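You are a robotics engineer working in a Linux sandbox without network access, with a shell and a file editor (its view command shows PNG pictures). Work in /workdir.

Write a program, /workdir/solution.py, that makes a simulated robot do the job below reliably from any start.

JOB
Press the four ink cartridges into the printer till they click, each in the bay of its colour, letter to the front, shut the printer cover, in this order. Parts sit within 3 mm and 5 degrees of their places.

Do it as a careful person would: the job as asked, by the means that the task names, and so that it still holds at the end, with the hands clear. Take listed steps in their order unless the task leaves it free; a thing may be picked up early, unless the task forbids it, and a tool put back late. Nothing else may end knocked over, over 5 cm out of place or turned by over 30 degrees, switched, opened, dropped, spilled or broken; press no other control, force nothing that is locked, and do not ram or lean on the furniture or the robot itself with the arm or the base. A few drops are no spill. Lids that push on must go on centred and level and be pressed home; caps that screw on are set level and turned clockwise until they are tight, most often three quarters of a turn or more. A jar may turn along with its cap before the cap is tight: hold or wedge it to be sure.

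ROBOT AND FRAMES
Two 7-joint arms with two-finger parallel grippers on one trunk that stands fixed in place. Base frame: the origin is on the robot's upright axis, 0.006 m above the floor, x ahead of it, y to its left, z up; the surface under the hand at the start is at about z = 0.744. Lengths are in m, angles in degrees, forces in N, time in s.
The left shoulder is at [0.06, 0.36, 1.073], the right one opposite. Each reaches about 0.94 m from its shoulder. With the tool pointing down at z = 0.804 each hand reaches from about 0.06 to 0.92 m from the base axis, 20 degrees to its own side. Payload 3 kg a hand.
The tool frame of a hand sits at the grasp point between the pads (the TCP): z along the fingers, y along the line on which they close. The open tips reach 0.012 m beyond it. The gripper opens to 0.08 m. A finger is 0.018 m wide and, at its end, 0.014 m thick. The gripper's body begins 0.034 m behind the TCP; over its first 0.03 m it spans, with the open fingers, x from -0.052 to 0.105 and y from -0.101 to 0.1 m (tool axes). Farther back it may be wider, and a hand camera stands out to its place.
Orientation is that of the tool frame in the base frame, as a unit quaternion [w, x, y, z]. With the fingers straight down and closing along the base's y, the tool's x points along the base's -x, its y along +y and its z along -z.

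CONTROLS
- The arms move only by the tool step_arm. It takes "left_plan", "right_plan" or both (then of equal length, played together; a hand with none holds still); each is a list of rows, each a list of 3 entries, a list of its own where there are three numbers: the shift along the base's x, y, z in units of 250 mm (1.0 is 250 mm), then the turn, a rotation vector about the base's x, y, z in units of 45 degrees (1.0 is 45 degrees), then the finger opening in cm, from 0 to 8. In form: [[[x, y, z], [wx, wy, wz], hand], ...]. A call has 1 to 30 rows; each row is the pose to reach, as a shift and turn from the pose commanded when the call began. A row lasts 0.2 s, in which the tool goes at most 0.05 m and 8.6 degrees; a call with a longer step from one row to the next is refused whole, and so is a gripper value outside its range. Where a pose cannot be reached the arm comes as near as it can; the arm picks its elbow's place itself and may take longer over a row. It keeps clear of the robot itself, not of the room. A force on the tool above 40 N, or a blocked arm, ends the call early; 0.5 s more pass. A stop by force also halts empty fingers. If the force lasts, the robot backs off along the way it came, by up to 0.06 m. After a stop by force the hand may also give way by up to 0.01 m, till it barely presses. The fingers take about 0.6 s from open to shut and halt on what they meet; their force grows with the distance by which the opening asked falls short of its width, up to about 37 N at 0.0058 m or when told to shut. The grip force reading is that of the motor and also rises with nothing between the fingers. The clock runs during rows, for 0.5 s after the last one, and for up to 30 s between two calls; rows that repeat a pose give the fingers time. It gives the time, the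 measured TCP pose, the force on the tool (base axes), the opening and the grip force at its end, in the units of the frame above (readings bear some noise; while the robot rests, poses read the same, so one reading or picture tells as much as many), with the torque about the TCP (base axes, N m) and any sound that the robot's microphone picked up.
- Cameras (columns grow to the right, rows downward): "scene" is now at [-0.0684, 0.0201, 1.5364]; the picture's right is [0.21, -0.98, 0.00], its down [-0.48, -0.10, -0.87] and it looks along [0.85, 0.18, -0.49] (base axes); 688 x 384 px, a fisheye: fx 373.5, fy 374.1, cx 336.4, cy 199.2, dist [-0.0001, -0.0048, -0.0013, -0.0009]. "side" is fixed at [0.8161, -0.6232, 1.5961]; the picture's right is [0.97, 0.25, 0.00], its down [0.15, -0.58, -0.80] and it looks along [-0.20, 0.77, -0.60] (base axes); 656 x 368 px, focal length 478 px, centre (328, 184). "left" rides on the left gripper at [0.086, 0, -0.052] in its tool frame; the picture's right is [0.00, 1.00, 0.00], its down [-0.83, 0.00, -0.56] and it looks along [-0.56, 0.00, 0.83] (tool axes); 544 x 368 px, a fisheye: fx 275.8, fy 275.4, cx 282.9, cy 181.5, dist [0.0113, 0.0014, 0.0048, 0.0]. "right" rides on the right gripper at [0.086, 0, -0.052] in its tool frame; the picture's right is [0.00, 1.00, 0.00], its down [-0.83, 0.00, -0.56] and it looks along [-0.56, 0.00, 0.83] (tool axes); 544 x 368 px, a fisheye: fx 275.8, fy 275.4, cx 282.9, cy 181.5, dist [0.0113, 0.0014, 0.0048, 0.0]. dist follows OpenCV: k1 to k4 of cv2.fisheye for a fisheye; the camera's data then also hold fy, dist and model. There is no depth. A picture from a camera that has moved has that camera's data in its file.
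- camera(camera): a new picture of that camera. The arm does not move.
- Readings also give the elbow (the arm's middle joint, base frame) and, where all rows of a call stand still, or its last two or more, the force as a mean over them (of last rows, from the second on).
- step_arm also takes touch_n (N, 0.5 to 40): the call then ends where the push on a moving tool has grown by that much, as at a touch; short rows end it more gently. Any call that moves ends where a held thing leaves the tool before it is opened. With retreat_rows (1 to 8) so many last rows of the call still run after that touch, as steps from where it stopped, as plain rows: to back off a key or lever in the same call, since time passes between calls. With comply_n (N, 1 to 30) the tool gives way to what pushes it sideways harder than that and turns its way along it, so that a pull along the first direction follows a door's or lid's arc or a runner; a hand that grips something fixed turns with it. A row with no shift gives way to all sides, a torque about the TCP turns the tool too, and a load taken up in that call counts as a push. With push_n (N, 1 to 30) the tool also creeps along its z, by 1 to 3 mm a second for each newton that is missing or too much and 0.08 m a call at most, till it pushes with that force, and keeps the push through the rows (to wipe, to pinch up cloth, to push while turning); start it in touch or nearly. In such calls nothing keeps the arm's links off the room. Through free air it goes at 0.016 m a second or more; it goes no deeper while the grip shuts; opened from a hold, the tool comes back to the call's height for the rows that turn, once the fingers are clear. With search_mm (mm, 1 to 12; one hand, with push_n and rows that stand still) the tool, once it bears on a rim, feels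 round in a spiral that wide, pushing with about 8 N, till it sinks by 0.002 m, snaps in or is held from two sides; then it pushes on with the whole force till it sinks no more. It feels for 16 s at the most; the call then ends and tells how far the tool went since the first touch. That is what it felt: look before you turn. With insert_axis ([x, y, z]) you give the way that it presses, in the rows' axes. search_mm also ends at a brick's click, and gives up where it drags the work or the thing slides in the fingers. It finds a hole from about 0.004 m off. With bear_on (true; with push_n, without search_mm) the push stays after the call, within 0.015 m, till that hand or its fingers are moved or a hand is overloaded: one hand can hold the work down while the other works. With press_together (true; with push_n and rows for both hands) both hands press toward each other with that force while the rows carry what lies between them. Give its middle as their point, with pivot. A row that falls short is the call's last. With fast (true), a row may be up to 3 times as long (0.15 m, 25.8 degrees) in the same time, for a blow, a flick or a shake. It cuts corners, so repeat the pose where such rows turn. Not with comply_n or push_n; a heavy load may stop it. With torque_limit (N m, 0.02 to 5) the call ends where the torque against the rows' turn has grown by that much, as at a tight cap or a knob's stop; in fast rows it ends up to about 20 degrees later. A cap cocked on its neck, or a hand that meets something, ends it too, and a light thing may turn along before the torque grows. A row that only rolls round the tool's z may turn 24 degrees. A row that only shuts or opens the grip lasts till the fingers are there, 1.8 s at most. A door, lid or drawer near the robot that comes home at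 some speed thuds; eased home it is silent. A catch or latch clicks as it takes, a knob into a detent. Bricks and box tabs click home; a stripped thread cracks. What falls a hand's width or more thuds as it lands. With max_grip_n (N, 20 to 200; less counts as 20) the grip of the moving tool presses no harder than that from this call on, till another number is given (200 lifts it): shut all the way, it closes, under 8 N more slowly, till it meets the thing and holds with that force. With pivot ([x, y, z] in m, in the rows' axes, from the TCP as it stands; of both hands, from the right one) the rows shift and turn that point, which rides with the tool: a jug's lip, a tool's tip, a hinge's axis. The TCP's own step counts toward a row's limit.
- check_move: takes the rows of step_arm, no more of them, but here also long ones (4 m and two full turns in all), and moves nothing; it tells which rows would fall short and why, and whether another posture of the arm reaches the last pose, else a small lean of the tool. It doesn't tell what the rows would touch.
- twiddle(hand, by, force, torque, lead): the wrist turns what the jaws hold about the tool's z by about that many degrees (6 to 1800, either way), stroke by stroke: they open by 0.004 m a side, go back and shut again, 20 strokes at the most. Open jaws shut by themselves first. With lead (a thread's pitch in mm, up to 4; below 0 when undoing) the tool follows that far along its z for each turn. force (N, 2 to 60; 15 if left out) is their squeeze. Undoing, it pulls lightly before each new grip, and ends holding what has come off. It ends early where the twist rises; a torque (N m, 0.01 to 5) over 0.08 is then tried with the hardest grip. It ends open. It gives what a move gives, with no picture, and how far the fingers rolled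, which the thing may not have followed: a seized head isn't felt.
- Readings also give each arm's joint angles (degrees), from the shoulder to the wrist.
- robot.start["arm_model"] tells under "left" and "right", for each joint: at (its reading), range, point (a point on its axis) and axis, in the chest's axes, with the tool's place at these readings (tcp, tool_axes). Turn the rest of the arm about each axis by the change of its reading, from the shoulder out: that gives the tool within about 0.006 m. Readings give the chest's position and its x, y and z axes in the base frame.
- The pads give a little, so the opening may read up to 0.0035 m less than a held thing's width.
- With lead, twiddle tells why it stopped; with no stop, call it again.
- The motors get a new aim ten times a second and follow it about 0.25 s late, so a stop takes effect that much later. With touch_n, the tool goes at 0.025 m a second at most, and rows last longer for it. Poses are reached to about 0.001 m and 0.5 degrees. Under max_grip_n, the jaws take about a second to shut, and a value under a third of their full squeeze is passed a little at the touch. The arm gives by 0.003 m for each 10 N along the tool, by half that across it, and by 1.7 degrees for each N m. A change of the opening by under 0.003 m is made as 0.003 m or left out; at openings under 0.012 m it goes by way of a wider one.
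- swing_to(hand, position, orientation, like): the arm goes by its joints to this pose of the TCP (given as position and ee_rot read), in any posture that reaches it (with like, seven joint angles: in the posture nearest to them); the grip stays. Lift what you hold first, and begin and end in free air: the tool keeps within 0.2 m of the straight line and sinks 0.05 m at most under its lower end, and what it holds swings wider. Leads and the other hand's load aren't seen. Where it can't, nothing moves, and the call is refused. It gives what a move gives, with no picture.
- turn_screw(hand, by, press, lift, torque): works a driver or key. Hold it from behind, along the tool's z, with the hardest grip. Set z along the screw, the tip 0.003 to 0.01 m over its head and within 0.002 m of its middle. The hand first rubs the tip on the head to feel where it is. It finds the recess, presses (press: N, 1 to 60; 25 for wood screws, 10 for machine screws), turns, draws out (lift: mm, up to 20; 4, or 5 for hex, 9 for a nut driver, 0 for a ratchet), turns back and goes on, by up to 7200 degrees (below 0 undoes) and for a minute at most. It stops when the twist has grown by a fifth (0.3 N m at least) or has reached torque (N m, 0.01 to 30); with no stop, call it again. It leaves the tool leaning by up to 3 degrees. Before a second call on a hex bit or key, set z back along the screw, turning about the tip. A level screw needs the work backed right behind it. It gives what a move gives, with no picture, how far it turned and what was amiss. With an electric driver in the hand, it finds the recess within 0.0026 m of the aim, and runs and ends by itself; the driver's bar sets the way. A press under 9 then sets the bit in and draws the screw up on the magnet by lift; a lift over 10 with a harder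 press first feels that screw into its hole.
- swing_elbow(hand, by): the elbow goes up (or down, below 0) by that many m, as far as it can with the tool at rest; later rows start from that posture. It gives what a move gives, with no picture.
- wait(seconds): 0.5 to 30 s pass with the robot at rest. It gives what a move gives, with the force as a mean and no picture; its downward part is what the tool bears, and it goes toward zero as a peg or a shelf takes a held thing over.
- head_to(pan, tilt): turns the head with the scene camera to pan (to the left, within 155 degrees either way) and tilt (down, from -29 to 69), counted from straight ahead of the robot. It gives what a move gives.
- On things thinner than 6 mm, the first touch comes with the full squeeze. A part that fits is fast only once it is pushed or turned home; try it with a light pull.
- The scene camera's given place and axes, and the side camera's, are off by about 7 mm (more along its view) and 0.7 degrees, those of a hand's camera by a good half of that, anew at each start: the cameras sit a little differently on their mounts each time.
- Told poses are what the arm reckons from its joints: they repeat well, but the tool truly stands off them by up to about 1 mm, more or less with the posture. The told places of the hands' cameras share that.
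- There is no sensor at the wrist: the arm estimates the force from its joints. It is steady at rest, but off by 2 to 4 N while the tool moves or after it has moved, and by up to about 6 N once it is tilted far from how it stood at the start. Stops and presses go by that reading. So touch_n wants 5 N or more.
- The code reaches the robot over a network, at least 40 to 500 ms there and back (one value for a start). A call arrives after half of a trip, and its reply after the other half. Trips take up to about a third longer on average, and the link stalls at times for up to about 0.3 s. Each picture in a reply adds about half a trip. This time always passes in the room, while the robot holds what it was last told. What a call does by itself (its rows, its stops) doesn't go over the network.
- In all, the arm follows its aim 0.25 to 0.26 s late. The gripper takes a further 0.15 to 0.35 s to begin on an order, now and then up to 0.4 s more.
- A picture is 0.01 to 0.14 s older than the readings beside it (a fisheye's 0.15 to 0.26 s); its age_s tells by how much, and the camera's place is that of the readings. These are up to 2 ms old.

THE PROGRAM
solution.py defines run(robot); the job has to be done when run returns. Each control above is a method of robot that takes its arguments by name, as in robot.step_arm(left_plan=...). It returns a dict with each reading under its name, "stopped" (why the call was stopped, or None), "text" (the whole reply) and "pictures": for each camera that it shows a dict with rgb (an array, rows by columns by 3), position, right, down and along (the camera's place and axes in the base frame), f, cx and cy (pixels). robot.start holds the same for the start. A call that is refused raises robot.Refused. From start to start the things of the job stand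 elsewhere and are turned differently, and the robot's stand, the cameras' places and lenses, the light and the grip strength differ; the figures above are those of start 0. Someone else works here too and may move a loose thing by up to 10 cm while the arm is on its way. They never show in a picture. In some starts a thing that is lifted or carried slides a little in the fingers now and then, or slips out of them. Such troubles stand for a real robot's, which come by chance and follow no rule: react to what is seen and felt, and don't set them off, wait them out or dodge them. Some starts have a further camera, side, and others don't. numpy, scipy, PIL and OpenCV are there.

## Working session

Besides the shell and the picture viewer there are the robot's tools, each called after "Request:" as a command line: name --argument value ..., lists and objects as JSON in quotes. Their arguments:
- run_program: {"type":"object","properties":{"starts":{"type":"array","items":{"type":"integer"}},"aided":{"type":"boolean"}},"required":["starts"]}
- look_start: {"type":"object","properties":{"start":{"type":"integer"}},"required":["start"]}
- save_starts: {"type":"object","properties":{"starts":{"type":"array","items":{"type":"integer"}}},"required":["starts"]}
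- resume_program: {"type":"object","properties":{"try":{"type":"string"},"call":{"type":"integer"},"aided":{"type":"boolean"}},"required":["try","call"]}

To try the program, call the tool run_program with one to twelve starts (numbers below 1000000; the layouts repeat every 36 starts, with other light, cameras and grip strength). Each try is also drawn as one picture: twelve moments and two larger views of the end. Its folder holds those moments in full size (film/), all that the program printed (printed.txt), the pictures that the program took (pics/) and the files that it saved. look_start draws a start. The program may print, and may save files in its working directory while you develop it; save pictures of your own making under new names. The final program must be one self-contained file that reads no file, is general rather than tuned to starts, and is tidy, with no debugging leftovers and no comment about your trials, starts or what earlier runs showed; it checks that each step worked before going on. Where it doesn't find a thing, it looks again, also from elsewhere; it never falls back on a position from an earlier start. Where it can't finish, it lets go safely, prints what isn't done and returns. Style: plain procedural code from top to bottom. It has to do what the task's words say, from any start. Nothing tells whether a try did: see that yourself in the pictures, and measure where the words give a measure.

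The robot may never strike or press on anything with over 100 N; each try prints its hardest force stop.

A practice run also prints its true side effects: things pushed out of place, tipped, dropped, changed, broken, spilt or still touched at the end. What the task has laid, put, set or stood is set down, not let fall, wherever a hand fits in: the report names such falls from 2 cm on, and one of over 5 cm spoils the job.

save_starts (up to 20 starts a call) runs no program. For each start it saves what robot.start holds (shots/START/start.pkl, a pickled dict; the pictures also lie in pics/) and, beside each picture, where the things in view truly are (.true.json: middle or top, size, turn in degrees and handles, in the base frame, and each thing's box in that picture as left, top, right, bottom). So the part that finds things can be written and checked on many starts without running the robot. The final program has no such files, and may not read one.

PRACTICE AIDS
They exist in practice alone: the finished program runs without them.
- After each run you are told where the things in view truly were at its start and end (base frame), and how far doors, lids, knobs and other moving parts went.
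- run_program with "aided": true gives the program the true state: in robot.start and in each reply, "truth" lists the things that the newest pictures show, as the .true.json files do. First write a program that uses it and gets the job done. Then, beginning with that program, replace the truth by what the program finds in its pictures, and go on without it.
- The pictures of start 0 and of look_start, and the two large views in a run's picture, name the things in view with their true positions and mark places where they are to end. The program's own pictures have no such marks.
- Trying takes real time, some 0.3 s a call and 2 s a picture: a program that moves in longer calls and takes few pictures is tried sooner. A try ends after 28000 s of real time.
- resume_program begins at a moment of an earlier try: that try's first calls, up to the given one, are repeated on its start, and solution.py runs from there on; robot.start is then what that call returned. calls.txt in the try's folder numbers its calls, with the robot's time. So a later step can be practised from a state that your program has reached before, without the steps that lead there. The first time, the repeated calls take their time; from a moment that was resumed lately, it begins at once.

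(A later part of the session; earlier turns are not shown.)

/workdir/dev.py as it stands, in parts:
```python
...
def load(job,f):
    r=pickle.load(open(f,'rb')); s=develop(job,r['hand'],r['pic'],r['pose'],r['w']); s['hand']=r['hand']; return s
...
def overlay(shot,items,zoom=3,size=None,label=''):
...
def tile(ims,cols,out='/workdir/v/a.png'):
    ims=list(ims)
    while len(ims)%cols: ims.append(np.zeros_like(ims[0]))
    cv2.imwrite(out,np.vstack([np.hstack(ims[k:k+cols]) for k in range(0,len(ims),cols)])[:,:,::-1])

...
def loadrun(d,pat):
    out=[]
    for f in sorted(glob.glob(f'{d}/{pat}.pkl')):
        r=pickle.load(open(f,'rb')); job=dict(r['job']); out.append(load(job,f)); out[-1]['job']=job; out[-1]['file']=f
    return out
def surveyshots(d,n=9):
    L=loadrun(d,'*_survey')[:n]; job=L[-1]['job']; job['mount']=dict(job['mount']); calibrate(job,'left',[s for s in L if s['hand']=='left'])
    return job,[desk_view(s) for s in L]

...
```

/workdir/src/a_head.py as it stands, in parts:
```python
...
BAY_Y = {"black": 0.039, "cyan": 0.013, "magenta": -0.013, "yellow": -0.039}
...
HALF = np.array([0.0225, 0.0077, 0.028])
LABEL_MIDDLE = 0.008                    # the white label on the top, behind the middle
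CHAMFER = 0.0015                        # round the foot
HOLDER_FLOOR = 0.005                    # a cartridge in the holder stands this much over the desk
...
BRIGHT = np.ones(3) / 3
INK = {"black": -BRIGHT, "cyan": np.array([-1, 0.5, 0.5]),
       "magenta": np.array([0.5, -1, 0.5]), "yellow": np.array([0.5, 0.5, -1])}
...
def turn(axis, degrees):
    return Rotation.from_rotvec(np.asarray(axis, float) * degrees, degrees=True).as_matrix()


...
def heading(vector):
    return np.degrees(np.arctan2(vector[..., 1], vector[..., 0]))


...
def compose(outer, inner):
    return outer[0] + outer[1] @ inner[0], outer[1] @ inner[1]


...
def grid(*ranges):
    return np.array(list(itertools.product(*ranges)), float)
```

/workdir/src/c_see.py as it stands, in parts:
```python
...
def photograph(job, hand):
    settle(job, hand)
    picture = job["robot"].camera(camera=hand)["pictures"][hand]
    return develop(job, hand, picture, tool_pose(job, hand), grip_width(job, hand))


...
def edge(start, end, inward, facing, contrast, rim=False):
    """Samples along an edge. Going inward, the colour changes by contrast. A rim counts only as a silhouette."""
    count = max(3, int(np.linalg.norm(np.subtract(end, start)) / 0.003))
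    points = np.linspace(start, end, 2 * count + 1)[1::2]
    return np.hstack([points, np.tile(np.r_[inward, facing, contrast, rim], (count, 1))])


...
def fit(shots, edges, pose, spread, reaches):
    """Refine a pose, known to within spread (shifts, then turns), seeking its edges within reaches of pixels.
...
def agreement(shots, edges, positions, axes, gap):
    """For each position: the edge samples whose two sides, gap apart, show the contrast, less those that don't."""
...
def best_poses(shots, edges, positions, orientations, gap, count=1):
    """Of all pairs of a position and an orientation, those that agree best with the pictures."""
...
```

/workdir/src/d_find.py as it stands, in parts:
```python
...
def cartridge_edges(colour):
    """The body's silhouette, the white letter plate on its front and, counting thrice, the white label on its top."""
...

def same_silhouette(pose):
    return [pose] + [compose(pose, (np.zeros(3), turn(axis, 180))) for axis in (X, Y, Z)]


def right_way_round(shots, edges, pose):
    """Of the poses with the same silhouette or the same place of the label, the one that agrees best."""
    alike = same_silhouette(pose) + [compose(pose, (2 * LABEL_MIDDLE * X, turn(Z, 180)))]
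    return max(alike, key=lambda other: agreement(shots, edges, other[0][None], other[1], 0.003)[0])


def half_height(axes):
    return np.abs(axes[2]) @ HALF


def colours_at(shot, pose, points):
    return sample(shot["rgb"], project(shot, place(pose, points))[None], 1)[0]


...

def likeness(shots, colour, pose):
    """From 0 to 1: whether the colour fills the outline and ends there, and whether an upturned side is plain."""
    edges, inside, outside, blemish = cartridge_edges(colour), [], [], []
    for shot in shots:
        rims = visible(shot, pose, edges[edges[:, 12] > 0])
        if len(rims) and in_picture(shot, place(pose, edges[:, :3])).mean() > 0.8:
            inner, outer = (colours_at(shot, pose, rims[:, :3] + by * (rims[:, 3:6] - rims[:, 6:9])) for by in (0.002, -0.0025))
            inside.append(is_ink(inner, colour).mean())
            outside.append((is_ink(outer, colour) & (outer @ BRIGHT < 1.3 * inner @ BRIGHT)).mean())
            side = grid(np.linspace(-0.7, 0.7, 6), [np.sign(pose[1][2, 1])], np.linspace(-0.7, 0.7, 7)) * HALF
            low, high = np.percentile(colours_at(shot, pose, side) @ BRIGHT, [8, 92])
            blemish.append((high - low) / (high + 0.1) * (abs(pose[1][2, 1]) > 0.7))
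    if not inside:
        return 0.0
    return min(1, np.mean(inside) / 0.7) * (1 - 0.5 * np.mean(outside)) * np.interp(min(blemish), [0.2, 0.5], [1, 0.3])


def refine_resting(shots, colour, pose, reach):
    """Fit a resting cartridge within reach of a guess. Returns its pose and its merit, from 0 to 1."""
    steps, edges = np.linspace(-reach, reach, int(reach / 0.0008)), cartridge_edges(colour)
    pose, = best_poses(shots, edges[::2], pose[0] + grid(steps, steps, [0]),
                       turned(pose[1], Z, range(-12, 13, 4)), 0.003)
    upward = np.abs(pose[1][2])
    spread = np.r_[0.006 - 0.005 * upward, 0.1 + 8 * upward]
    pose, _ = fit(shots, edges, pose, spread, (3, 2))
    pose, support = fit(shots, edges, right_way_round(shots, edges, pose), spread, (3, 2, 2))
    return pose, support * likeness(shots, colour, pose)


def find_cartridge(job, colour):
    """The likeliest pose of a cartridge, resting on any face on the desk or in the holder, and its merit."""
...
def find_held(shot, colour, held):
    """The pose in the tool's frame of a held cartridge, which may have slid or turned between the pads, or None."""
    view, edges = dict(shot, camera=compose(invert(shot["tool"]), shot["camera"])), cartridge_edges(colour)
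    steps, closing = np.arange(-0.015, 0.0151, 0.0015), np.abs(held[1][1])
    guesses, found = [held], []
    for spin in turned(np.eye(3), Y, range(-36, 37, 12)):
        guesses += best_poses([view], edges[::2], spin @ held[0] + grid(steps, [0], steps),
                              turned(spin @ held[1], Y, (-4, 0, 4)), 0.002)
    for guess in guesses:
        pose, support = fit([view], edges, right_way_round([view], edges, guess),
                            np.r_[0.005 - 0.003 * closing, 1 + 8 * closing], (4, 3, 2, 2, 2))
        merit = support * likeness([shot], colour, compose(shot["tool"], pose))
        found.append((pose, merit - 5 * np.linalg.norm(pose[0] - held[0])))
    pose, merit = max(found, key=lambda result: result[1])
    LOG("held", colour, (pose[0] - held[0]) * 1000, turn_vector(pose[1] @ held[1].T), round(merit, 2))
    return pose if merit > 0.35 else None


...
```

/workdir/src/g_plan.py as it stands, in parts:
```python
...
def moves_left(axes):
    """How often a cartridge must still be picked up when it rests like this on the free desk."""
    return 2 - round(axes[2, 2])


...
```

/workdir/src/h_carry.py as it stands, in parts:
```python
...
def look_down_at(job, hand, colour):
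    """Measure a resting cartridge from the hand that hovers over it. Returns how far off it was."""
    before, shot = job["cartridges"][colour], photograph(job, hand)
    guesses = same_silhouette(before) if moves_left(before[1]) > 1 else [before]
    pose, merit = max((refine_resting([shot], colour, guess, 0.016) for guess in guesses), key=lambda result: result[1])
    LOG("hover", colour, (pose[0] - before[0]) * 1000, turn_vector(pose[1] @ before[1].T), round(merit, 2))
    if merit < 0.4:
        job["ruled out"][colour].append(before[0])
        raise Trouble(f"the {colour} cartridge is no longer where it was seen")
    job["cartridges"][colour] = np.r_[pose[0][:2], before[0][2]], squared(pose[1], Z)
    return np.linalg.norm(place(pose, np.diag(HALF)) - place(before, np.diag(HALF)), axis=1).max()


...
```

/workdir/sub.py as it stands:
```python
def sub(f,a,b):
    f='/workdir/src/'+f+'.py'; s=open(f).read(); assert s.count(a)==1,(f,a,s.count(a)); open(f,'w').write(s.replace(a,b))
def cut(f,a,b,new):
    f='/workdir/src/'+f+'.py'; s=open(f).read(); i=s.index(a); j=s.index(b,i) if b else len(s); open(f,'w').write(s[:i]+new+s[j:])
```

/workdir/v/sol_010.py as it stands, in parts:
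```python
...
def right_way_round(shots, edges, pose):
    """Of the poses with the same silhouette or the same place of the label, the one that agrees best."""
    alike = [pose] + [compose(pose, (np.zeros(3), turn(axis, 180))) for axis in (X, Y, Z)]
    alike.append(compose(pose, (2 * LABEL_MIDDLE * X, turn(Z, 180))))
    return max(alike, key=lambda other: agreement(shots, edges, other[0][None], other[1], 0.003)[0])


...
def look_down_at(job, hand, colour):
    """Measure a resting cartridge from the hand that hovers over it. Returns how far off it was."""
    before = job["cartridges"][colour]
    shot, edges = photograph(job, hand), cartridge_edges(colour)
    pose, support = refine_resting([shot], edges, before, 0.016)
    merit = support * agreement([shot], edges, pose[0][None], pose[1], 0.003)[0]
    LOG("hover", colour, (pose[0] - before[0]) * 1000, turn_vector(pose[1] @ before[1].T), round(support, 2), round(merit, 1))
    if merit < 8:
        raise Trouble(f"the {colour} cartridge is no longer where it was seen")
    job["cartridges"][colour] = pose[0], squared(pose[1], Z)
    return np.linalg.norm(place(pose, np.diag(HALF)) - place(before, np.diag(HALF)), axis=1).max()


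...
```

View /workdir/v/a.png

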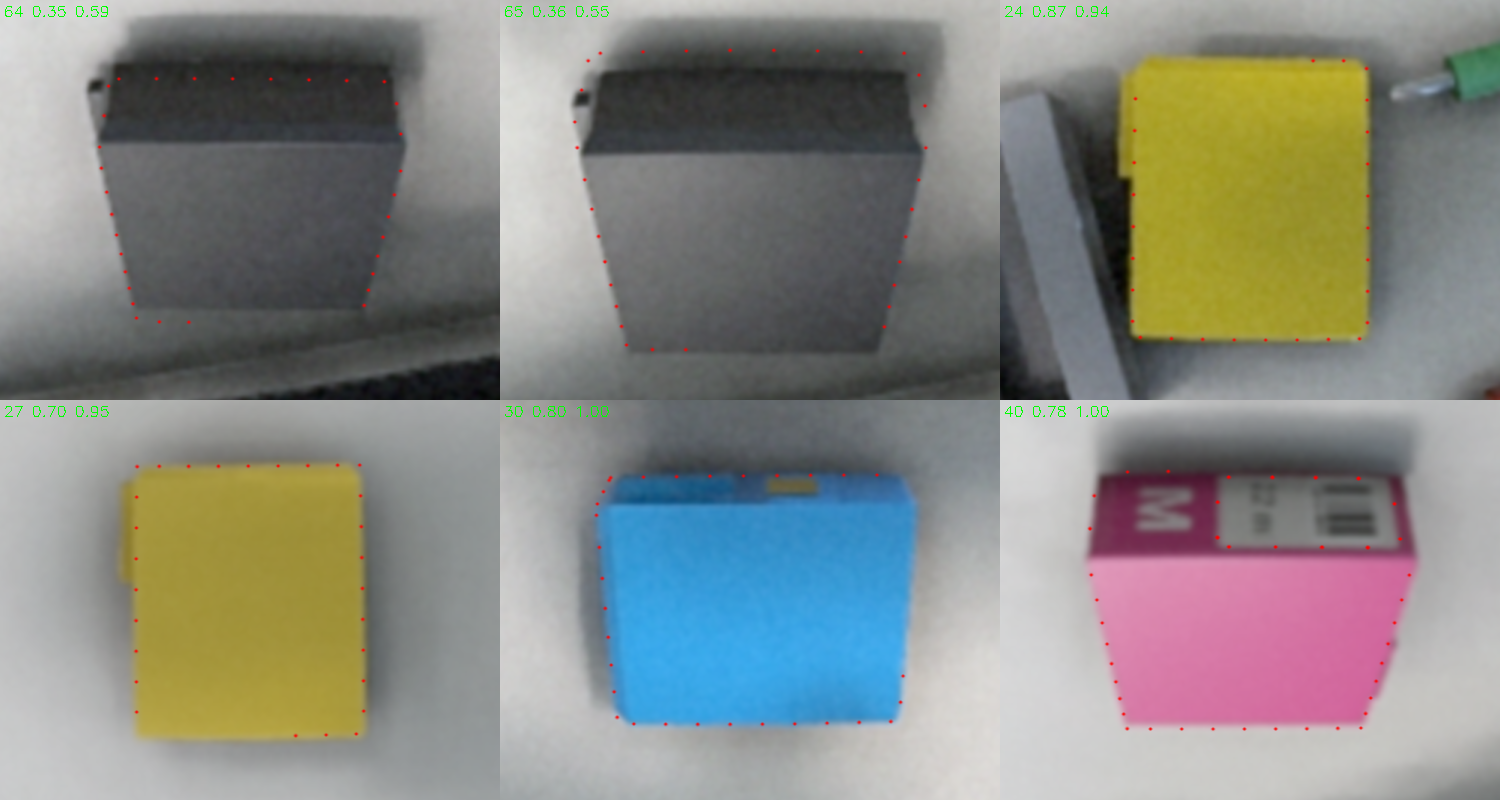

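View /workdir/runs/014_start14/film.png

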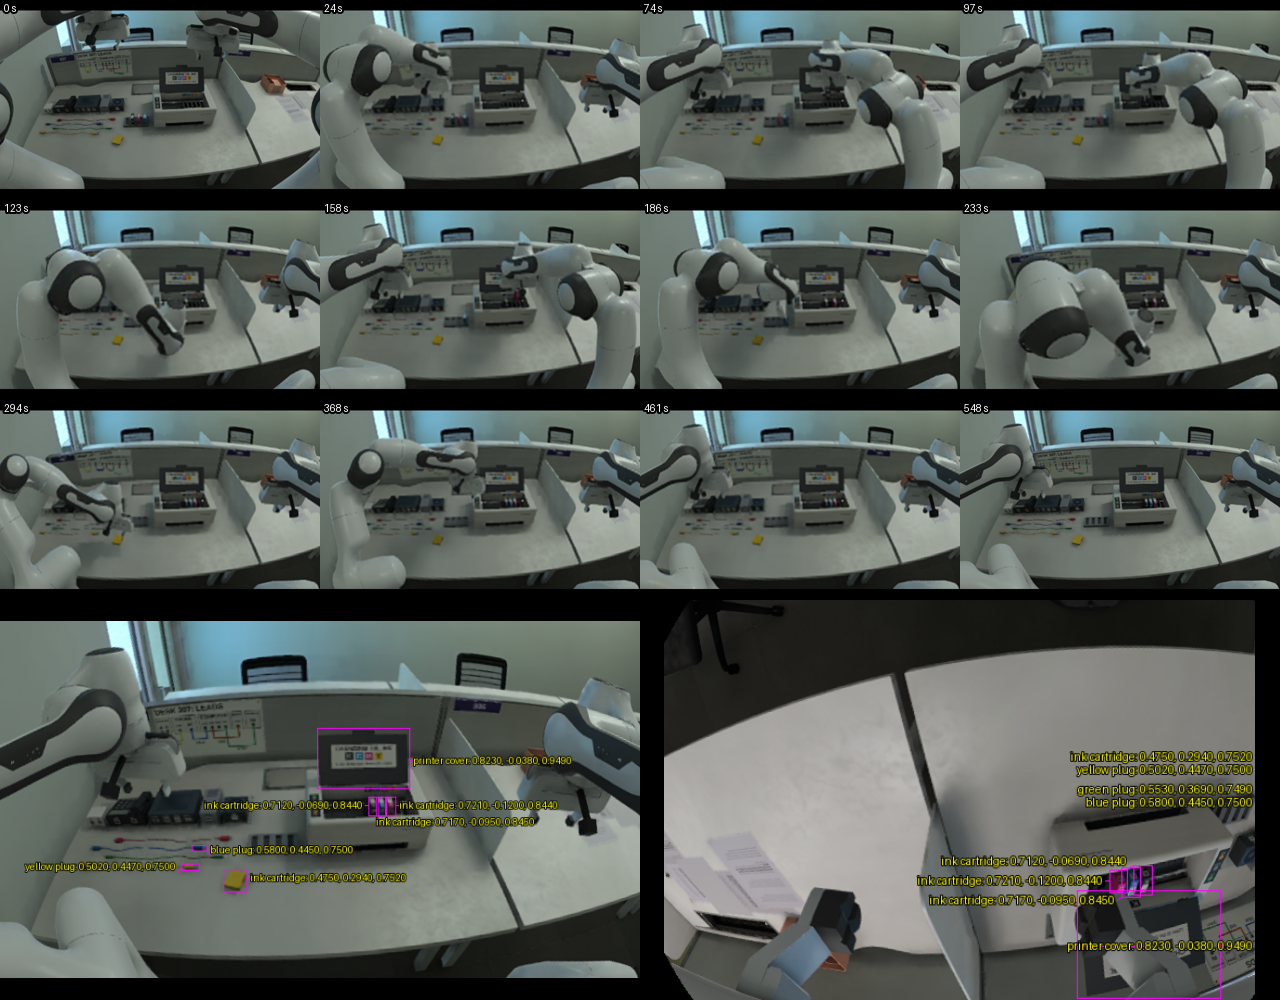

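```bash
cd /workdir && cat t14.py | head -60; python - <<'E'
from sub import *
cut('d_find','def right_way_round','def half_height','''def right_way_round(shots, colour, pose):
    """The pose, or one with the same silhouette or the same place of the label if that agrees clearly better."""
    ribs = [edge([RIB_X, BAY_Y[colour] / 8, -0.025], [RIB_X, BAY_Y[colour] / 8, -0.005], -X, side, INK[colour])
            for side in (Y, Y, -Y, -Y)]
    edges = np.vstack([cartridge_edges(colour), *ribs])
    alike = same_silhouette(pose) + [compose(pose, (2 * LABEL_MIDDLE * X, turn(Z, 180)))]
    return max(alike, key=lambda other: agreement(shots, edges, other[0][None], other[1], 0.003)[0] + 5 * (other is pose))


''')
sub('a_head','CHAMFER = 0.0015 ','RIB_X = 0.025                           # the key rib on the back, near the foot\nCHAMFER = 0.0015 ')
sub('d_find','right_way_round([view], edges, guess)','right_way_round([view], colour, guess)')
sub('d_find','''    pose, _ = fit(shots, edges, pose, spread, (3, 2))
    pose, support = fit(shots, edges, right_way_round(shots, edges, pose), spread, (3, 2, 2))
''','''    pixels = np.clip(0.8 / min(np.linalg.norm(shot["camera"][0] - pose[0]) for shot in shots), 3, 6)
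    pose, _ = fit(shots, edges, pose, spread, (pixels, 2))
    pose, support = fit(shots, edges, right_way_round(shots, colour, pose), spread, (pixels, 2.5, 2))
''')
sub('d_find','''            low, high = np.percentile(colours_at(shot, pose, side) @ BRIGHT, [8, 92])
            blemish.append((high - low) / (high + 0.1) * (abs(pose[1][2, 1]) > 0.7))
''','''            bright = (colours_at(shot, pose, side) @ BRIGHT).reshape(6, 7)
            rough = max(np.diff(bright, 2, axis).std() for axis in (0, 1)) / (bright.mean() + 0.1)
            blemish.append(rough * (abs(pose[1][2, 1]) > 0.7)); BL.append(rough)
''')
sub('d_find','def likeness','BL = []\ndef likeness')
E
cat > t17.py <<'E'
from dev import *
import dev
# all hover pictures of the given runs: old result (log) vs new
for d in sys.argv[1:]:
  for sh in loadrun('runs/'+d,'*_look_down_at'):
    job=sh['job']; c=job.get('colour')
    if not c or c not in job['cartridges']: continue
    b=job['cartridges'][c]
    if abs(b[1][2,2])>.9 and b[1][2,2]>0 and c!='black': continue
    dev.photograph=lambda j,h:sh; out=[]
    dev.LOG=lambda *a:out.append(a)
    try: look_down_at(job,sh['hand'],c); likeness([sh],c,job['cartridges'][c])
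    except Trouble: pass
    a=out[0]; print(d,sh['file'].split('/')[-1][:2],c[0],'lying' if abs(b[1][2,2])<.5 else 'up',a[2].round(1),a[3].round(),a[4],'bl %.2f'%BL[-1])
E
python t17.py 014_start5 013_start5 014_start14 014_start7 014_start0
```

```text
from dev import *
import dev
from t13 import colour_of
F={**pickle.load(open('v/founda.pkl','rb')),**pickle.load(open('v/foundb.pkl','rb'))}
if sys.argv[1]=='s':
  for s in (5,7,9,13,14,16,18,34,21,22,27,10):
    job,job['shots']=surveyshots(f'runs/008_start{s}'); job['cartridges']={}; job['ruled out']={c:[] for c in INK}; line=[]
    for c in reversed(INK):
        find_cartridge(job,c); fo=job['dev']
        ok=lambda p:np.linalg.norm(p[0]-F[s,c][0])<0.004 and abs(p[1][:,2]@F[s,c][1][:,2])>0.9
        line.append('%s %.2f/%.2f'%(c[0],max([m for p,m in fo if ok(p)]+[0]),max([m for p,m in fo if not ok(p)]+[0]))); job['cartridges'][c]=F[s,c]
    print(s,*line)
else:
  for d in sorted(glob.glob('runs/009_*')+glob.glob('runs/010_*')):
    line=[]
    def L(_,c,dp,r,m): line.append(f"{os.path.basename(shot['file'])[:2]}{c[0]}{m:.2f}"+(f"({dp[0]:.0f},{dp[2]:.0f},{r.round()})" if np.linalg.norm(dp)>2.5 or np.linalg.norm(r)>3 else ''))
    dev.LOG=L
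    for shot in loadrun(d,'*_look_in_hand'): find_held(shot,colour_of(shot['file']),shot['job']['held'])
    line.append('| hover')
    for shot in loadrun(d,'*_look_down_at'):
        c=colour_of(shot['file']); line.append(f"{os.path.basename(shot['file'])[:2]}{c[0]}{refine_resting([shot],c,shot['job']['cartridges'][c],0.016)[1]:.2f}")
    print(d[5:],*line)
014_start5 06 b up [ 0.2 -0.2  0.1] [ 0. -0. -1.] 0.5 bl 0.88
014_start5 20 y lying [ 1.2 -0.  -1.6] [ 0. -0. -0.] 0.86 bl 0.03
014_start5 24 y lying [ 2.3 -0.3  1. ] [ 26. 178.   0.] 0.87 bl 0.04
014_start5 25 y lying [-1.9  0.4 -0.3] [  0.  -0. 180.] 0.76 bl 0.02
014_start5 26 y lying [ 1.8 -0.7  1.1] [ 27. 178.   0.] 0.86 bl 0.03
014_start5 30 c lying [ 1.9 -0.8  0.7] [  -0.    0. -180.] 0.92 bl 0.04
014_start5 31 c lying [-0.5  1.3  0.3] [  0.  -0. 180.] 0.76 bl 0.04
014_start5 32 c lying [ 0.4 -0.   0.5] [-0.  0.  0.] 0.83 bl 0.04
014_start5 34 c lying [ 1.4  0.4 -0.1] [ 0.  0. -1.] 0.87 bl 0.01
014_start5 40 m lying [ 1.6 -1.2 -0.1] [ 0.  0. -0.] 0.79 bl 0.01
014_start5 49 y lying [ 2.5 -0.7  1. ] [ 26. 178.   0.] 0.87 bl 0.04
014_start5 50 y lying [-1.6  0.3 -0.7] [  0.   0. 180.] 0.78 bl 0.02
014_start5 51 y lying [ 1.6 -0.1  0.9] [ 27. 178.   0.] 0.85 bl 0.03
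014_start5 55 y lying [ 2.7 -0.7  0.9] [  0.  -0. 180.] 0.85 bl 0.03
014_start5 56 y lying [-1.8  0.3 -0.5] [ -27. -178.   -0.] 0.73 bl 0.02
014_start5 57 y lying [ 1.9 -0.2  1. ] [ 27. 178.  -0.] 0.86 bl 0.04
014_start5 64 b lying [-0.9 -0.8  1.1] [ 52. 172.  -0.] 0.65 bl 0.06
014_start5 65 b lying [-2.5  1.   1.3] [-172.   53.   -0.] 0.63 bl 0.05
013_start5 06 b up [-0.4  0.3  0.6] [-0. -0. -0.] 0.52 bl 0.93
013_start5 11 b up [ 0.1 -0.9 -0.4] [-0.  0. -0.] 0.91 bl 0.51
013_start5 61 y lying [ 2.4 -1.1  0.2] [ -26. -178.   -0.] 0.88 bl 0.03
013_start5 73 y lying [ 2.1 -1.8 -0.2] [  -0.   -0. -180.] 0.81 bl 0.02
013_start5 85 c up [ 17.5 -18.6  -0. ] [-0.  0.  6.] 0.11 bl 0.21
014_start14 06 b up [-0.2  1.7  0.5] [ 0. -0.  0.] 0.45 bl 0.31
014_start14 26 y lying [-1.8  1.6  0.9] [  0.   0. 179.] 0.73 bl 0.02
014_start14 27 y lying [ 1.9 -0.8  1.1] [   0.   -0. -180.] 0.83 bl 0.02
014_start14 28 y lying [-2.1  0.7  0.8] [ -0.   0. 180.] 0.7 bl 0.02
014_start14 32 y lying [-1.9  1.1  0.5] [ 25. 178.  -0.] 0.69 bl 0.02
014_start14 33 y lying [ 1.9 -0.6  1.2] [ 25. 178.   0.] 0.84 bl 0.02
014_start14 34 y lying [-1.9  0.4  0.4] [  -0.   -0. -180.] 0.7 bl 0.01
014_start14 50 y lying [-2.5  1.6  0.7] [ 24. 178.  -0.] 0.69 bl 0.02
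014_start14 51 y lying [ 1.8 -0.6  1.2] [ -0.   0. 180.] 0.83 bl 0.02
014_start14 52 y lying [-1.6  0.3  0.6] [   0.   -0. -180.] 0.74 bl 0.01
014_start14 56 y lying [-2.1  1.4  0.9] [  0.   0. 179.] 0.69 bl 0.02
014_start14 57 y lying [ 1.7 -0.5  1.3] [   0.    0. -179.] 0.85 bl 0.02
014_start14 58 y lying [ 2.4 -0.7  1.2] [ 25. 178.   0.] 0.85 bl 0.01
014_start14 62 y lying [-1.7  1.1  0.7] [  0.   0. 179.] 0.72 bl 0.02
014_start14 63 y lying [ 1.7 -0.5  1.1] [ 25. 178.   0.] 0.85 bl 0.02
014_start14 64 y lying [-1.8  0.4  0.7] [ 26. 178.  -0.] 0.69 bl 0.02
014_start7 06 b up [-0.1  0.1  0.6] [-0. -0.  0.] 0.59 bl 1.00
014_start7 13 m up [-0.5 -0.9  0.3] [165. -72.   0.] 0.96 bl 0.28
014_start7 24 y lying [-1.4  1.6  1.2] [-0.  0.  1.] 0.98 bl 0.03
014_start7 26 y lying [-0.6 -0.7  1.4] [  0.  -0. 180.] 0.83 bl 0.02
014_start7 27 y lying [-0.6  0.4 -0.5] [ 0. -0. -0.] 0.73 bl 0.03
014_start0 10 b up [-0.   0.8  0.6] [ 0. -0.  0.] 0.63 bl 0.55
```

```bash
cd /workdir && cat > t18.py <<'E'
from dev import *
import dev
line={}
for d in ('014_start5','014_start14','013_start5'):
  for sh in loadrun('runs/'+d,'*_look_down_at'):
    job=sh['job']; c=job.get('colour'); b=job['cartridges'][c]
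    if abs(b[1][2,2])>.9: continue
    dev.photograph=lambda j,h:sh
    look_down_at(job,sh['hand'],c); p=job['cartridges'][c]
    line.setdefault((d,c,tuple((b[0][:2]*20).round())),[]).append('%d%s'%(heading(p[1][:,2]),'+' if p[1][2,1]>0 else '-'))
for k,v in line.items(): print(k[:2],*v)
ims=[]
for r,s,n in (('014',5,6),('014',14,6),('014',7,6),('014',0,10)):
    sh=loadrun(f'runs/{r}_start{s}',f'{n:02d}_*')[0]; c=sh['job']['colour']; p=sh['job']['cartridges'][c]
    p,m=refine_resting([sh],c,p,0.008)
    ims.append(overlay(sh,[(p,cartridge_edges(c))],3,(380,560),f'{n} {m:.2f} {likeness([sh],c,p):.2f}'))
tile(ims,4)
E
python t18.py
```

```text
('014_start5', 'yellow') -8- 171+ 171+ 171+ 171+ 171- 171-
('014_start5', 'yellow') -8+ -8- -8+
('014_start5', 'cyan') 97- -82- -82+
('014_start5', 'cyan') 141+
('014_start5', 'magenta') 138-
('014_start5', 'black') -17+ -17-
('014_start14', 'yellow') -8+ -8- -8- -8- -8- -8- -8+ -8+ -8+
('014_start14', 'yellow') 171- 172+ 171- 172+ 172+ 172+
('013_start5', 'yellow') 171+
('013_start5', 'yellow') 141+
```

View /workdir/v/a.png

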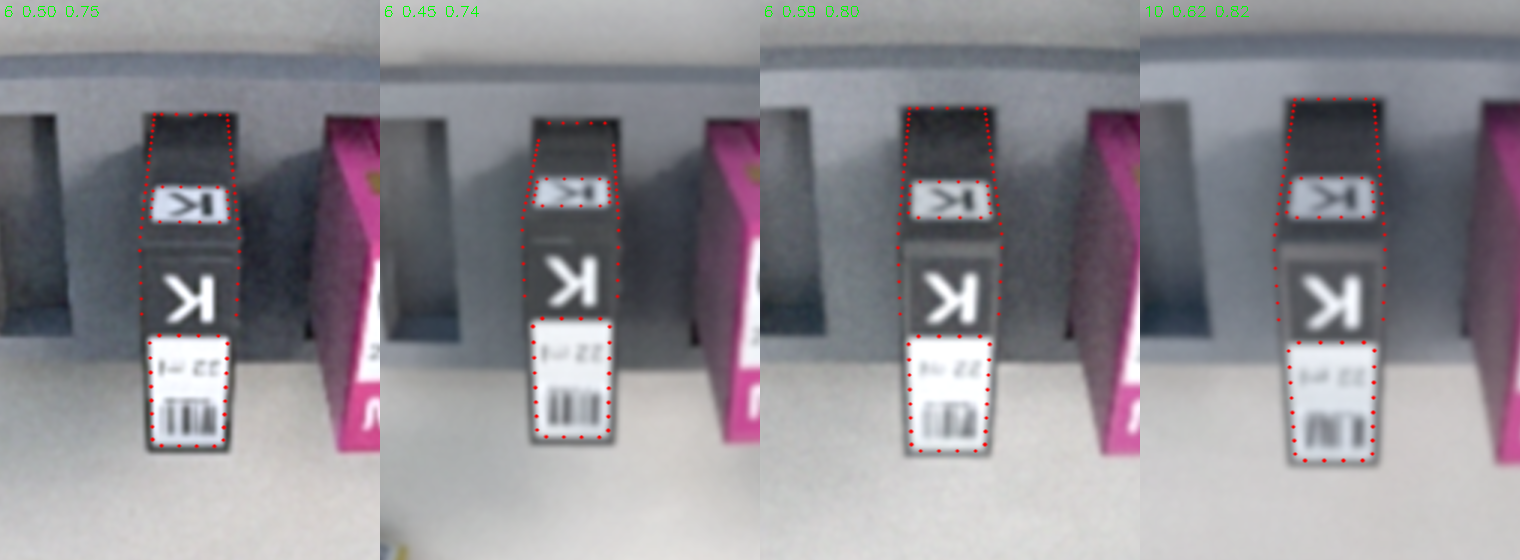

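```bash
cd /workdir && python - <<'E'
from sub import *
sub('h_carry','''    before, shot = job["cartridges"][colour], photograph(job, hand)
    guesses = same_silhouette(before) if moves_left(before[1]) > 1 else [before]
    pose, merit = max((refine_resting([shot], colour, guess, 0.016) for guess in guesses), key=lambda result: result[1])
''','''    before = job["cartridges"][colour]
    pose, merit = refine_resting([photograph(job, hand)], colour, before, 0.016)
''')
sub('h_carry','if merit < 0.4:','if merit < 0.34:')
sub('d_find','''    pose, = best_poses(shots, edges[::2], pose[0] + grid(steps, steps, [0]),
''','''    outline = edges if pose[1][2, 2] > 0.7 else edges[edges[:, 12] > 0]
    pose, = best_poses(shots, outline[::2], pose[0] + grid(steps, steps, [0]),
''')
sub('d_find','pose, _ = fit(shots, edges, pose, spread, (pixels, 2))','pose, _ = fit(shots, outline, pose, spread, (pixels, 2))')
sub('d_find','''def same_silhouette(pose):
    return [pose] + [compose(pose, (np.zeros(3), turn(axis, 180))) for axis in (X, Y, Z)]


''','')
sub('d_find','''    alike = same_silhouette(pose) + [compose(pose, (2 * LABEL_MIDDLE * X, turn(Z, 180)))]
''','''    alike = [pose] + [compose(pose, (np.zeros(3), turn(axis, 180))) for axis in (X, Y, Z)]
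    alike.append(compose(pose, (2 * LABEL_MIDDLE * X, turn(Z, 180))))
''')
E
python t18.py; cat > t19.py <<'E'
from dev import *
import dev
F={**pickle.load(open('v/founda.pkl','rb')),**pickle.load(open('v/foundb.pkl','rb'))}
for s in map(int,sys.argv[1:]):
    job,job['shots']=surveyshots(f'runs/008_start{s}'); job['cartridges']={}; job['ruled out']={c:[] for c in INK}; line=[]
    for c in reversed(INK):
        find_cartridge(job,c); fo=job['dev']
        ok=lambda p:np.linalg.norm(p[0]-F[s,c][0])<0.004 and abs(p[1][:,2]@F[s,c][1][:,2])>0.9
        bad=max([(m,k) for k,(p,m) in enumerate(fo) if not ok(p)]+[(0,0)]); p=fo[bad[1]][0]; BL.clear(); likeness(job['shots'],c,p)
        line.append('%s %.2f/%.2f'%(c[0],max([m for p,m in fo if ok(p)]+[0]),bad[0])+('(ly %.2f)'%min(BL+[9]) if abs(p[1][2,1])>.7 else '')+('n' if np.linalg.norm(p[0]-F[s,c][0])<0.03 else '')); job['cartridges'][c]=F[s,c]
    print(s,*line)
E
(OMP_NUM_THREADS=1 python t19.py 5 7 9 13 14 16 & OMP_NUM_THREADS=1 python t19.py 18 34 21 22 27 10; wait)
```

```text
('014_start5', 'yellow') -8- 171+ -8- -8- -8- -8- -8+
('014_start5', 'yellow') -8- -8- -8-
('014_start5', 'cyan') -82+ -82+ -82+
('014_start5', 'cyan') 141+
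('014_start5', 'magenta') -41-
('014_start5', 'black') -17- -17+
('014_start14', 'yellow') -8- -8+ -8- -8- -8- -8+ -8+ -8- -8+
('014_start14', 'yellow') -8- -8- -8- -7+ -8- -8-
('013_start5', 'yellow') -9-
('013_start5', 'yellow') 141-
18 y 0.83/0.19n m 0.78/0.30n c 0.83/0.19n b 0.85/0.30(ly 0.33)
34 y 0.73/0.30n m 0.59/0.26n c 0.59/0.15n b 0.69/0.40n
21 y 0.85/0.18n m 0.00/0.00n c 0.74/0.20n b 0.68/0.42n
22 y 0.93/0.40n m 0.78/0.41n c 0.61/0.29n b 0.59/0.34(ly 0.26)
27 y 0.79/0.18n m 0.79/0.17n c 0.69/0.20n b 0.93/0.38
10 y 0.81/0.32n m 0.82/0.40n c 0.81/0.26n b 0.64/0.26
5 y 0.70/0.28(ly 0.04)n m 0.70/0.28n c 0.76/0.15n b 0.57/0.34
7 y 0.80/0.19 m 0.78/0.19n c 0.73/0.18n b 0.63/0.34
9 y 0.77/0.20n m 0.60/0.20n c 0.61/0.17n b 0.67/0.35
13 y 0.86/0.24n m 0.75/0.21n c 0.72/0.23n b 0.72/0.36(ly 0.24)
14 y 0.97/0.43(ly 0.03)n m 0.75/0.26n c 0.73/0.17n b 0.59/0.50n
16 y 0.71/0.25n m 0.82/0.23n c 0.79/0.22n b 0.90/0.28
```

```bash
cd /workdir && cat > t20.py <<'E'
from dev import *
import dev
ims=[]
_a=dev.agreement; sc=[]
def ag(sh,e,p,a,g):
    r=_a(sh,e,p,a,g)
    if len(p)==1: sc.append(round(r[0]))
    return r
dev.agreement=ag
_r=dev.right_way_round; seen=[]
def rw(s,c,p): seen.append(p); return _r(s,c,p)
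dev.right_way_round=rw
for r,s,n in (('014',5,40),('014',5,24),('014',5,65),('014',14,27),('014',14,28),('014',5,51)):
    sh=loadrun(f'runs/{r}_start{s}',f'{n:02d}_*')[0]; c=sh['job']['colour']; p=sh['job']['cartridges'][c]; sc.clear()
    p,m=refine_resting([sh],c,p,0.016); print(n,sc)
    ribs = [edge([RIB_X, BAY_Y[c] / 8, -0.025], [RIB_X, BAY_Y[c] / 8, -0.005], -X, side, INK[c]) for side in (Y, -Y)]
    ims.append(overlay(sh,[(seen[-1],np.vstack([cartridge_edges(c),*ribs]))],3,(500,400),f'{n} {m:.2f} {sc}'))
tile(ims,3)
E
python t20.py
```

```text
40 [2, 26, 26, -6, -38]
24 [32, 38, 33, 35, -10]
65 [32, -34, -36, 34, -13]
27 [33, 27, 29, 31, -11]
28 [-1, 30, 29, -3, -40]
51 [34, 33, 35, 32, -12]
```

View /workdir/v/a.png

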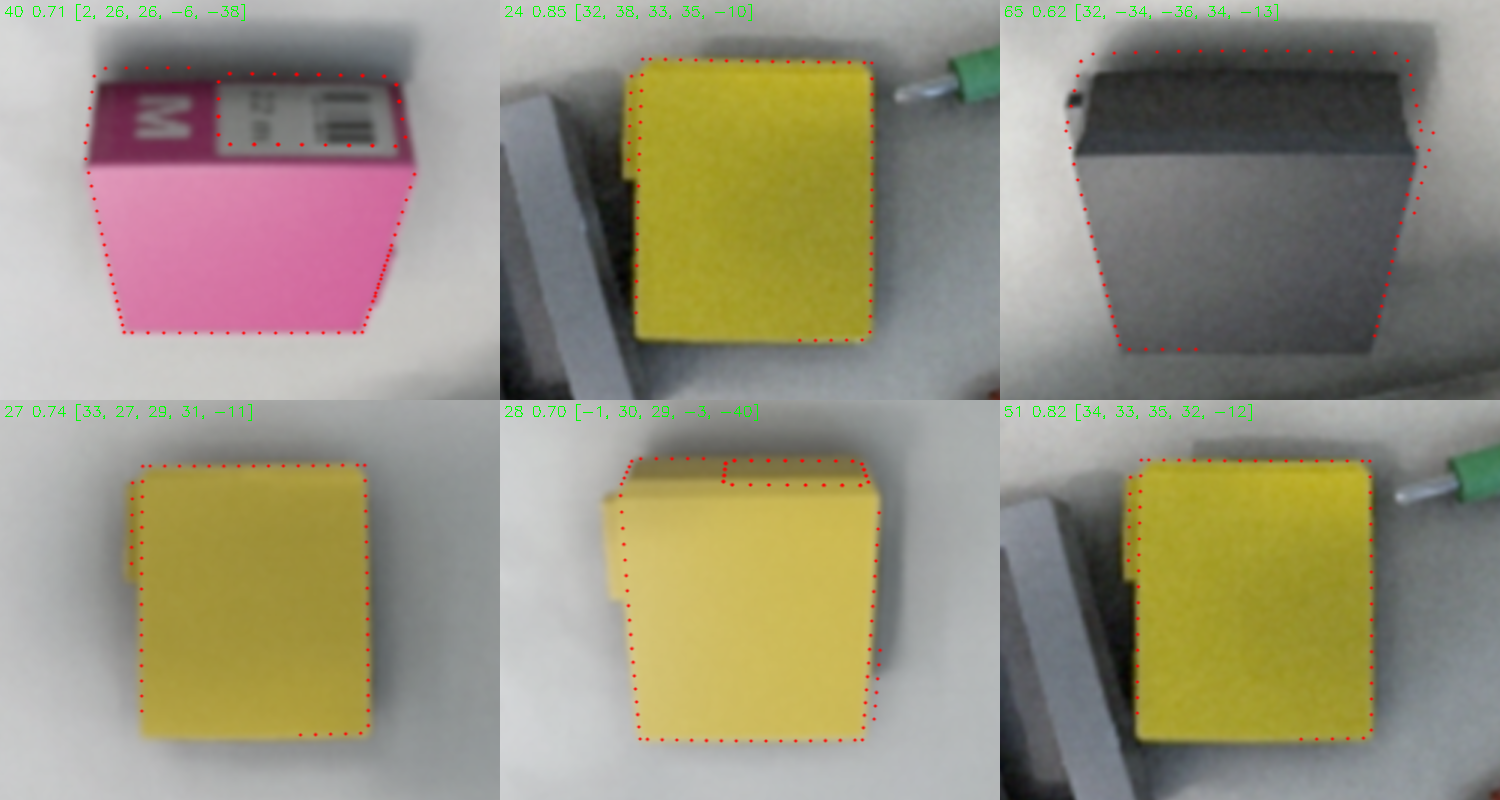

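```bash
cd /workdir && python - <<'E'
from sub import *
cut('d_find','def right_way_round','def half_height','''def right_way_round(shots, colour, pose):
    """The pose, or a like one if its silhouette, label, letter plate and key rib agree clearly better."""
    edges, paper, rib = cartridge_edges(colour), np.maximum(-INK[colour], -0.2), BAY_Y[colour] / 8
    marks = np.vstack([edge([-0.005, -0.003, HALF[2]], [-0.005, 0.003, HALF[2]], X, Z, paper),
                       edge([-HALF[0], -0.004, 0.006], [-HALF[0], 0.004, 0.006], Z, -X, paper),
                       *(edge([0.0235, rib, -0.005], [0.026, rib, -0.005], -Z, side, INK[colour]) for side in (Y, -Y))])
    alike = [pose] + [compose(pose, (np.zeros(3), turn(axis, 180))) for axis in (X, Y, Z)]
    alike.append(compose(pose, (2 * LABEL_MIDDLE * X, turn(Z, 180))))
    tests = [(edges[edges[:, 12] > 0], 0.003)] + [(marks, gap) for gap in np.linspace(0.006, 0.03, 10)]
    return max(alike, key=lambda other: 5 * (other is pose) + sum(
        agreement(shots, lines, other[0][None], other[1], gap)[0] for lines, gap in tests))


''')
sub('a_head','RIB_X = 0.025                           # the key rib on the back, near the foot\n','')
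E
python t18.py;  (OMP_NUM_THREADS=1 python t19.py 5 7 9 13 14 16 & OMP_NUM_THREADS=1 python t19.py 18 34 21 22 27 10; wait)
```

```text
18 y 0.83/0.22n m 0.78/0.13n c 0.83/0.12n b 0.90/0.38
34 y 0.73/0.30n m 0.59/0.14n c 0.59/0.20n b 0.69/0.43
21 y 0.85/0.18n m 0.00/0.06n c 0.74/0.18n b 0.68/0.42n
22 y 0.93/0.40n m 0.78/0.26n c 0.61/0.29n b 0.59/0.29
27 y 0.79/0.21n m 0.79/0.19n c 0.69/0.13n b 0.93/0.32
10 y 0.81/0.32n m 0.82/0.40n c 0.81/0.26n b 0.64/0.32
5 y 0.70/0.32(ly 0.05)n m 0.70/0.17n c 0.76/0.15n b 0.57/0.45
7 y 0.70/0.19 m 0.78/0.20n c 0.73/0.32n b 0.63/0.37
9 y 0.77/0.19n m 0.60/0.20n c 0.61/0.17n b 0.67/0.35
13 y 0.86/0.24n m 0.77/0.21n c 0.72/0.15n b 0.72/0.36(ly 0.24)
14 y 0.95/0.41(ly 0.03)n m 0.75/0.13n c 0.73/0.17n b 0.59/0.35n
16 y 0.71/0.20n m 0.82/0.23n c 0.79/0.22n b 0.90/0.34Traceback (most recent call last):
  File "/workdir/t18.py", line 9, in <module>
    look_down_at(job,sh['hand'],c); p=job['cartridges'][c]
    ~~~~~~~~~~~~^^^^^^^^^^^^^^^^^^
  File "/workdir/src/h_carry.py", line 12, in look_down_at
    raise Trouble(f"the {colour} cartridge is no longer where it was seen")
dev.Trouble: the black cartridge is no longer where it was seen
```

```bash
cd /workdir && python - <<'E'
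from sub import *
sub('d_find','''    alike.append(compose(pose, (2 * LABEL_MIDDLE * X, turn(Z, 180))))
''','''    if pose[1][2, 2] > 0.7:
        alike.append(compose(pose, (2 * LABEL_MIDDLE * X, turn(Z, 180))))
''')
E
cat > t21.py <<'E'
from dev import *
import dev
F={**pickle.load(open('v/founda.pkl','rb')),**pickle.load(open('v/foundb.pkl','rb'))}
FL=[np.eye(3)]+[turn(a,180) for a in (X,Y,Z)]
def test(shots,c,p,reach):
    out=''
    for k,f in enumerate(FL):
        if p[1][2,2]>.7 and k in (1,2): continue
        q,m=refine_resting(shots,c,(p[0],p[1]@f),reach)
        out+=('0123'[np.argmax([np.trace((p[1]@g).T@q[1]) for g in FL])] if np.linalg.norm(q[0]-p[0])<0.006 and m>.34 else '?')
    return out
if sys.argv[1]=='s':
  for s in (5,7,9,13,14,16,18,34,21,22,27,10):
    job,shots=surveyshots(f'runs/008_start{s}')
    print(s,*[c[0]+test(shots,c,F[s,c],0.005) for c in INK])
else:
  for d in sorted(glob.glob('runs/014_*'))+['runs/013_start5']:
    print(d[5:],*[sh['file'].split('/')[-1][:2]+sh['job']['colour'][0]+test([sh],sh['job']['colour'],sh['job']['cartridges'][sh['job']['colour']],0.016) for sh in loadrun(d,'*_look_down_at')[:22]])
E
(OMP_NUM_THREADS=1 python t21.py s & OMP_NUM_THREADS=1 python t21.py h; wait)
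```

```text
5 b03 c00 m00 y0000
7 b03 c00 m00 y1111
9 b0000 c00 m00 y00
13 b0000 c00 m03 y00
14 b03 c00 m00 y1111
16 b0000 c00 m02 y00
18 b1111 c00 m0? y00
34 b03 c12 m00 y0000
21 b03 c00 m?? y00
22 b03 c00 m00 y03
27 b00 c02 m03 y00
10 b03 c02 m03 y00
014_start0 06y00 10b0? 14m00 18m00 20m00 24c00 26c00
014_start10 06y00 08y00 12b0? 14b00 22m02 24m00 28c02 30c00 34c00
014_start14 06b00 10m00 12m00 16c00 20c00 22c00 26y1111 27y0000 28y2222 32y1111 33y0000 34y2222 50y1111 51y0000 52y2222 56y1111 57y3333 58y0000 62y1111 63y0000 64y2222
014_start21 14y00 18b0? 22c00 24c00 28m00 33m02
014_start5 06b00 10m00 12m00 16c00 20y0000 24y0000 25y1111 26y0000 30c3333 31c1111 32c0000 34c00?0 36c00 40m0000 42m00 49y0000 50y2222 51y0000 55y0000 56y2222 57y3333 64b??2?
014_start7 06b0? 10m00 13m1111 14m00 18c00 20c00 24y3333 26y1111 27y0?00 29y00
013_start5 06b0? 11b00 23m00 25m00 37m00 49c00 61y0000 73y1111 85c????
```

```bash
cd /workdir && python - <<'E'
from sub import *
sub('d_find','''    if pose[1][2, 2] > 0.7:
        alike.append(compose(pose, (2 * LABEL_MIDDLE * X, turn(Z, 180))))
    tests = [(edges[edges[:, 12] > 0], 0.003)] + [(marks, gap) for gap in np.linspace(0.006, 0.03, 10)]
''','''    tests = [(edges[edges[:, 12] > 0], 0.003)] + [(marks, gap) for gap in np.linspace(0.006, 0.03, 10)]
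    if pose[1][2, 2] > 0.7:
        alike, tests = alike + [compose(pose, (2 * LABEL_MIDDLE * X, turn(Z, 180)))], [(edges, 0.003)]
''')
E
(OMP_NUM_THREADS=1 python t21.py s & OMP_NUM_THREADS=1 python t21.py h; wait); python - <<'E'
from dev import *
import dev
sh=loadrun('runs/014_start5','64_*')[0]; c='black'; p=sh['job']['cartridges'][c]; ims=[]
for f in [np.eye(3)]+[turn(a,180) for a in (X,Y,Z)]:
    q,m=refine_resting([sh],c,(p[0],p[1]@f),0.016); ims.append(overlay(sh,[(q,cartridge_edges(c))],2,(400,330),f'{m:.2f} {likeness([sh],c,q):.2f}'))
tile(ims,4)
E
```

```text
5 b03 c00 m0? y0000
7 b03 c0? m0? y1111
9 b0000 c0? m0? y00
13 b0000 c03 m03 y00
14 b03 c03 m0? y1111
16 b0000 c0? m03 y00
18 b1111 c03 m0? y00
34 b03 c00 m0? y0000
21 b03 c00 m?? y00
22 b03 c0? m03 y03
27 b00 c0? m03 y00
10 b03 c03 m03 y00
014_start0 06y00 10b0? 14m00 18m00 20m00 24c00 26c00
014_start10 06y00 08y00 12b00 14b00 22m0? 24m0? 28c0? 30c00 34c00
014_start14 06b00 10m0? 12m00 16c00 20c00 22c00 26y1111 27y0000 28y2222 32y1111 33y0000 34y2222 50y1111 51y0000 52y2222 56y1111 57y3333 58y0000 62y1111 63y0000 64y2222
014_start21 14y00 18b0? 22c00 24c00 28m00 33m02
014_start5 06b00 10m00 12m00 16c00 20y0000 24y0000 25y1111 26y0000 30c3333 31c1111 32c0000 34c00?0 36c00 40m0000 42m00 49y0000 50y2222 51y0000 55y0000 56y2222 57y3333 64b??2?
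014_start7 06b0? 10m00 13m1111 14m00 18c00 20c00 24y3333 26y1111 27y0?00 29y00
013_start5 06b0? 11b0? 23m0? 25m00 37m00 49c00 61y0000 73y1111 85c????
```

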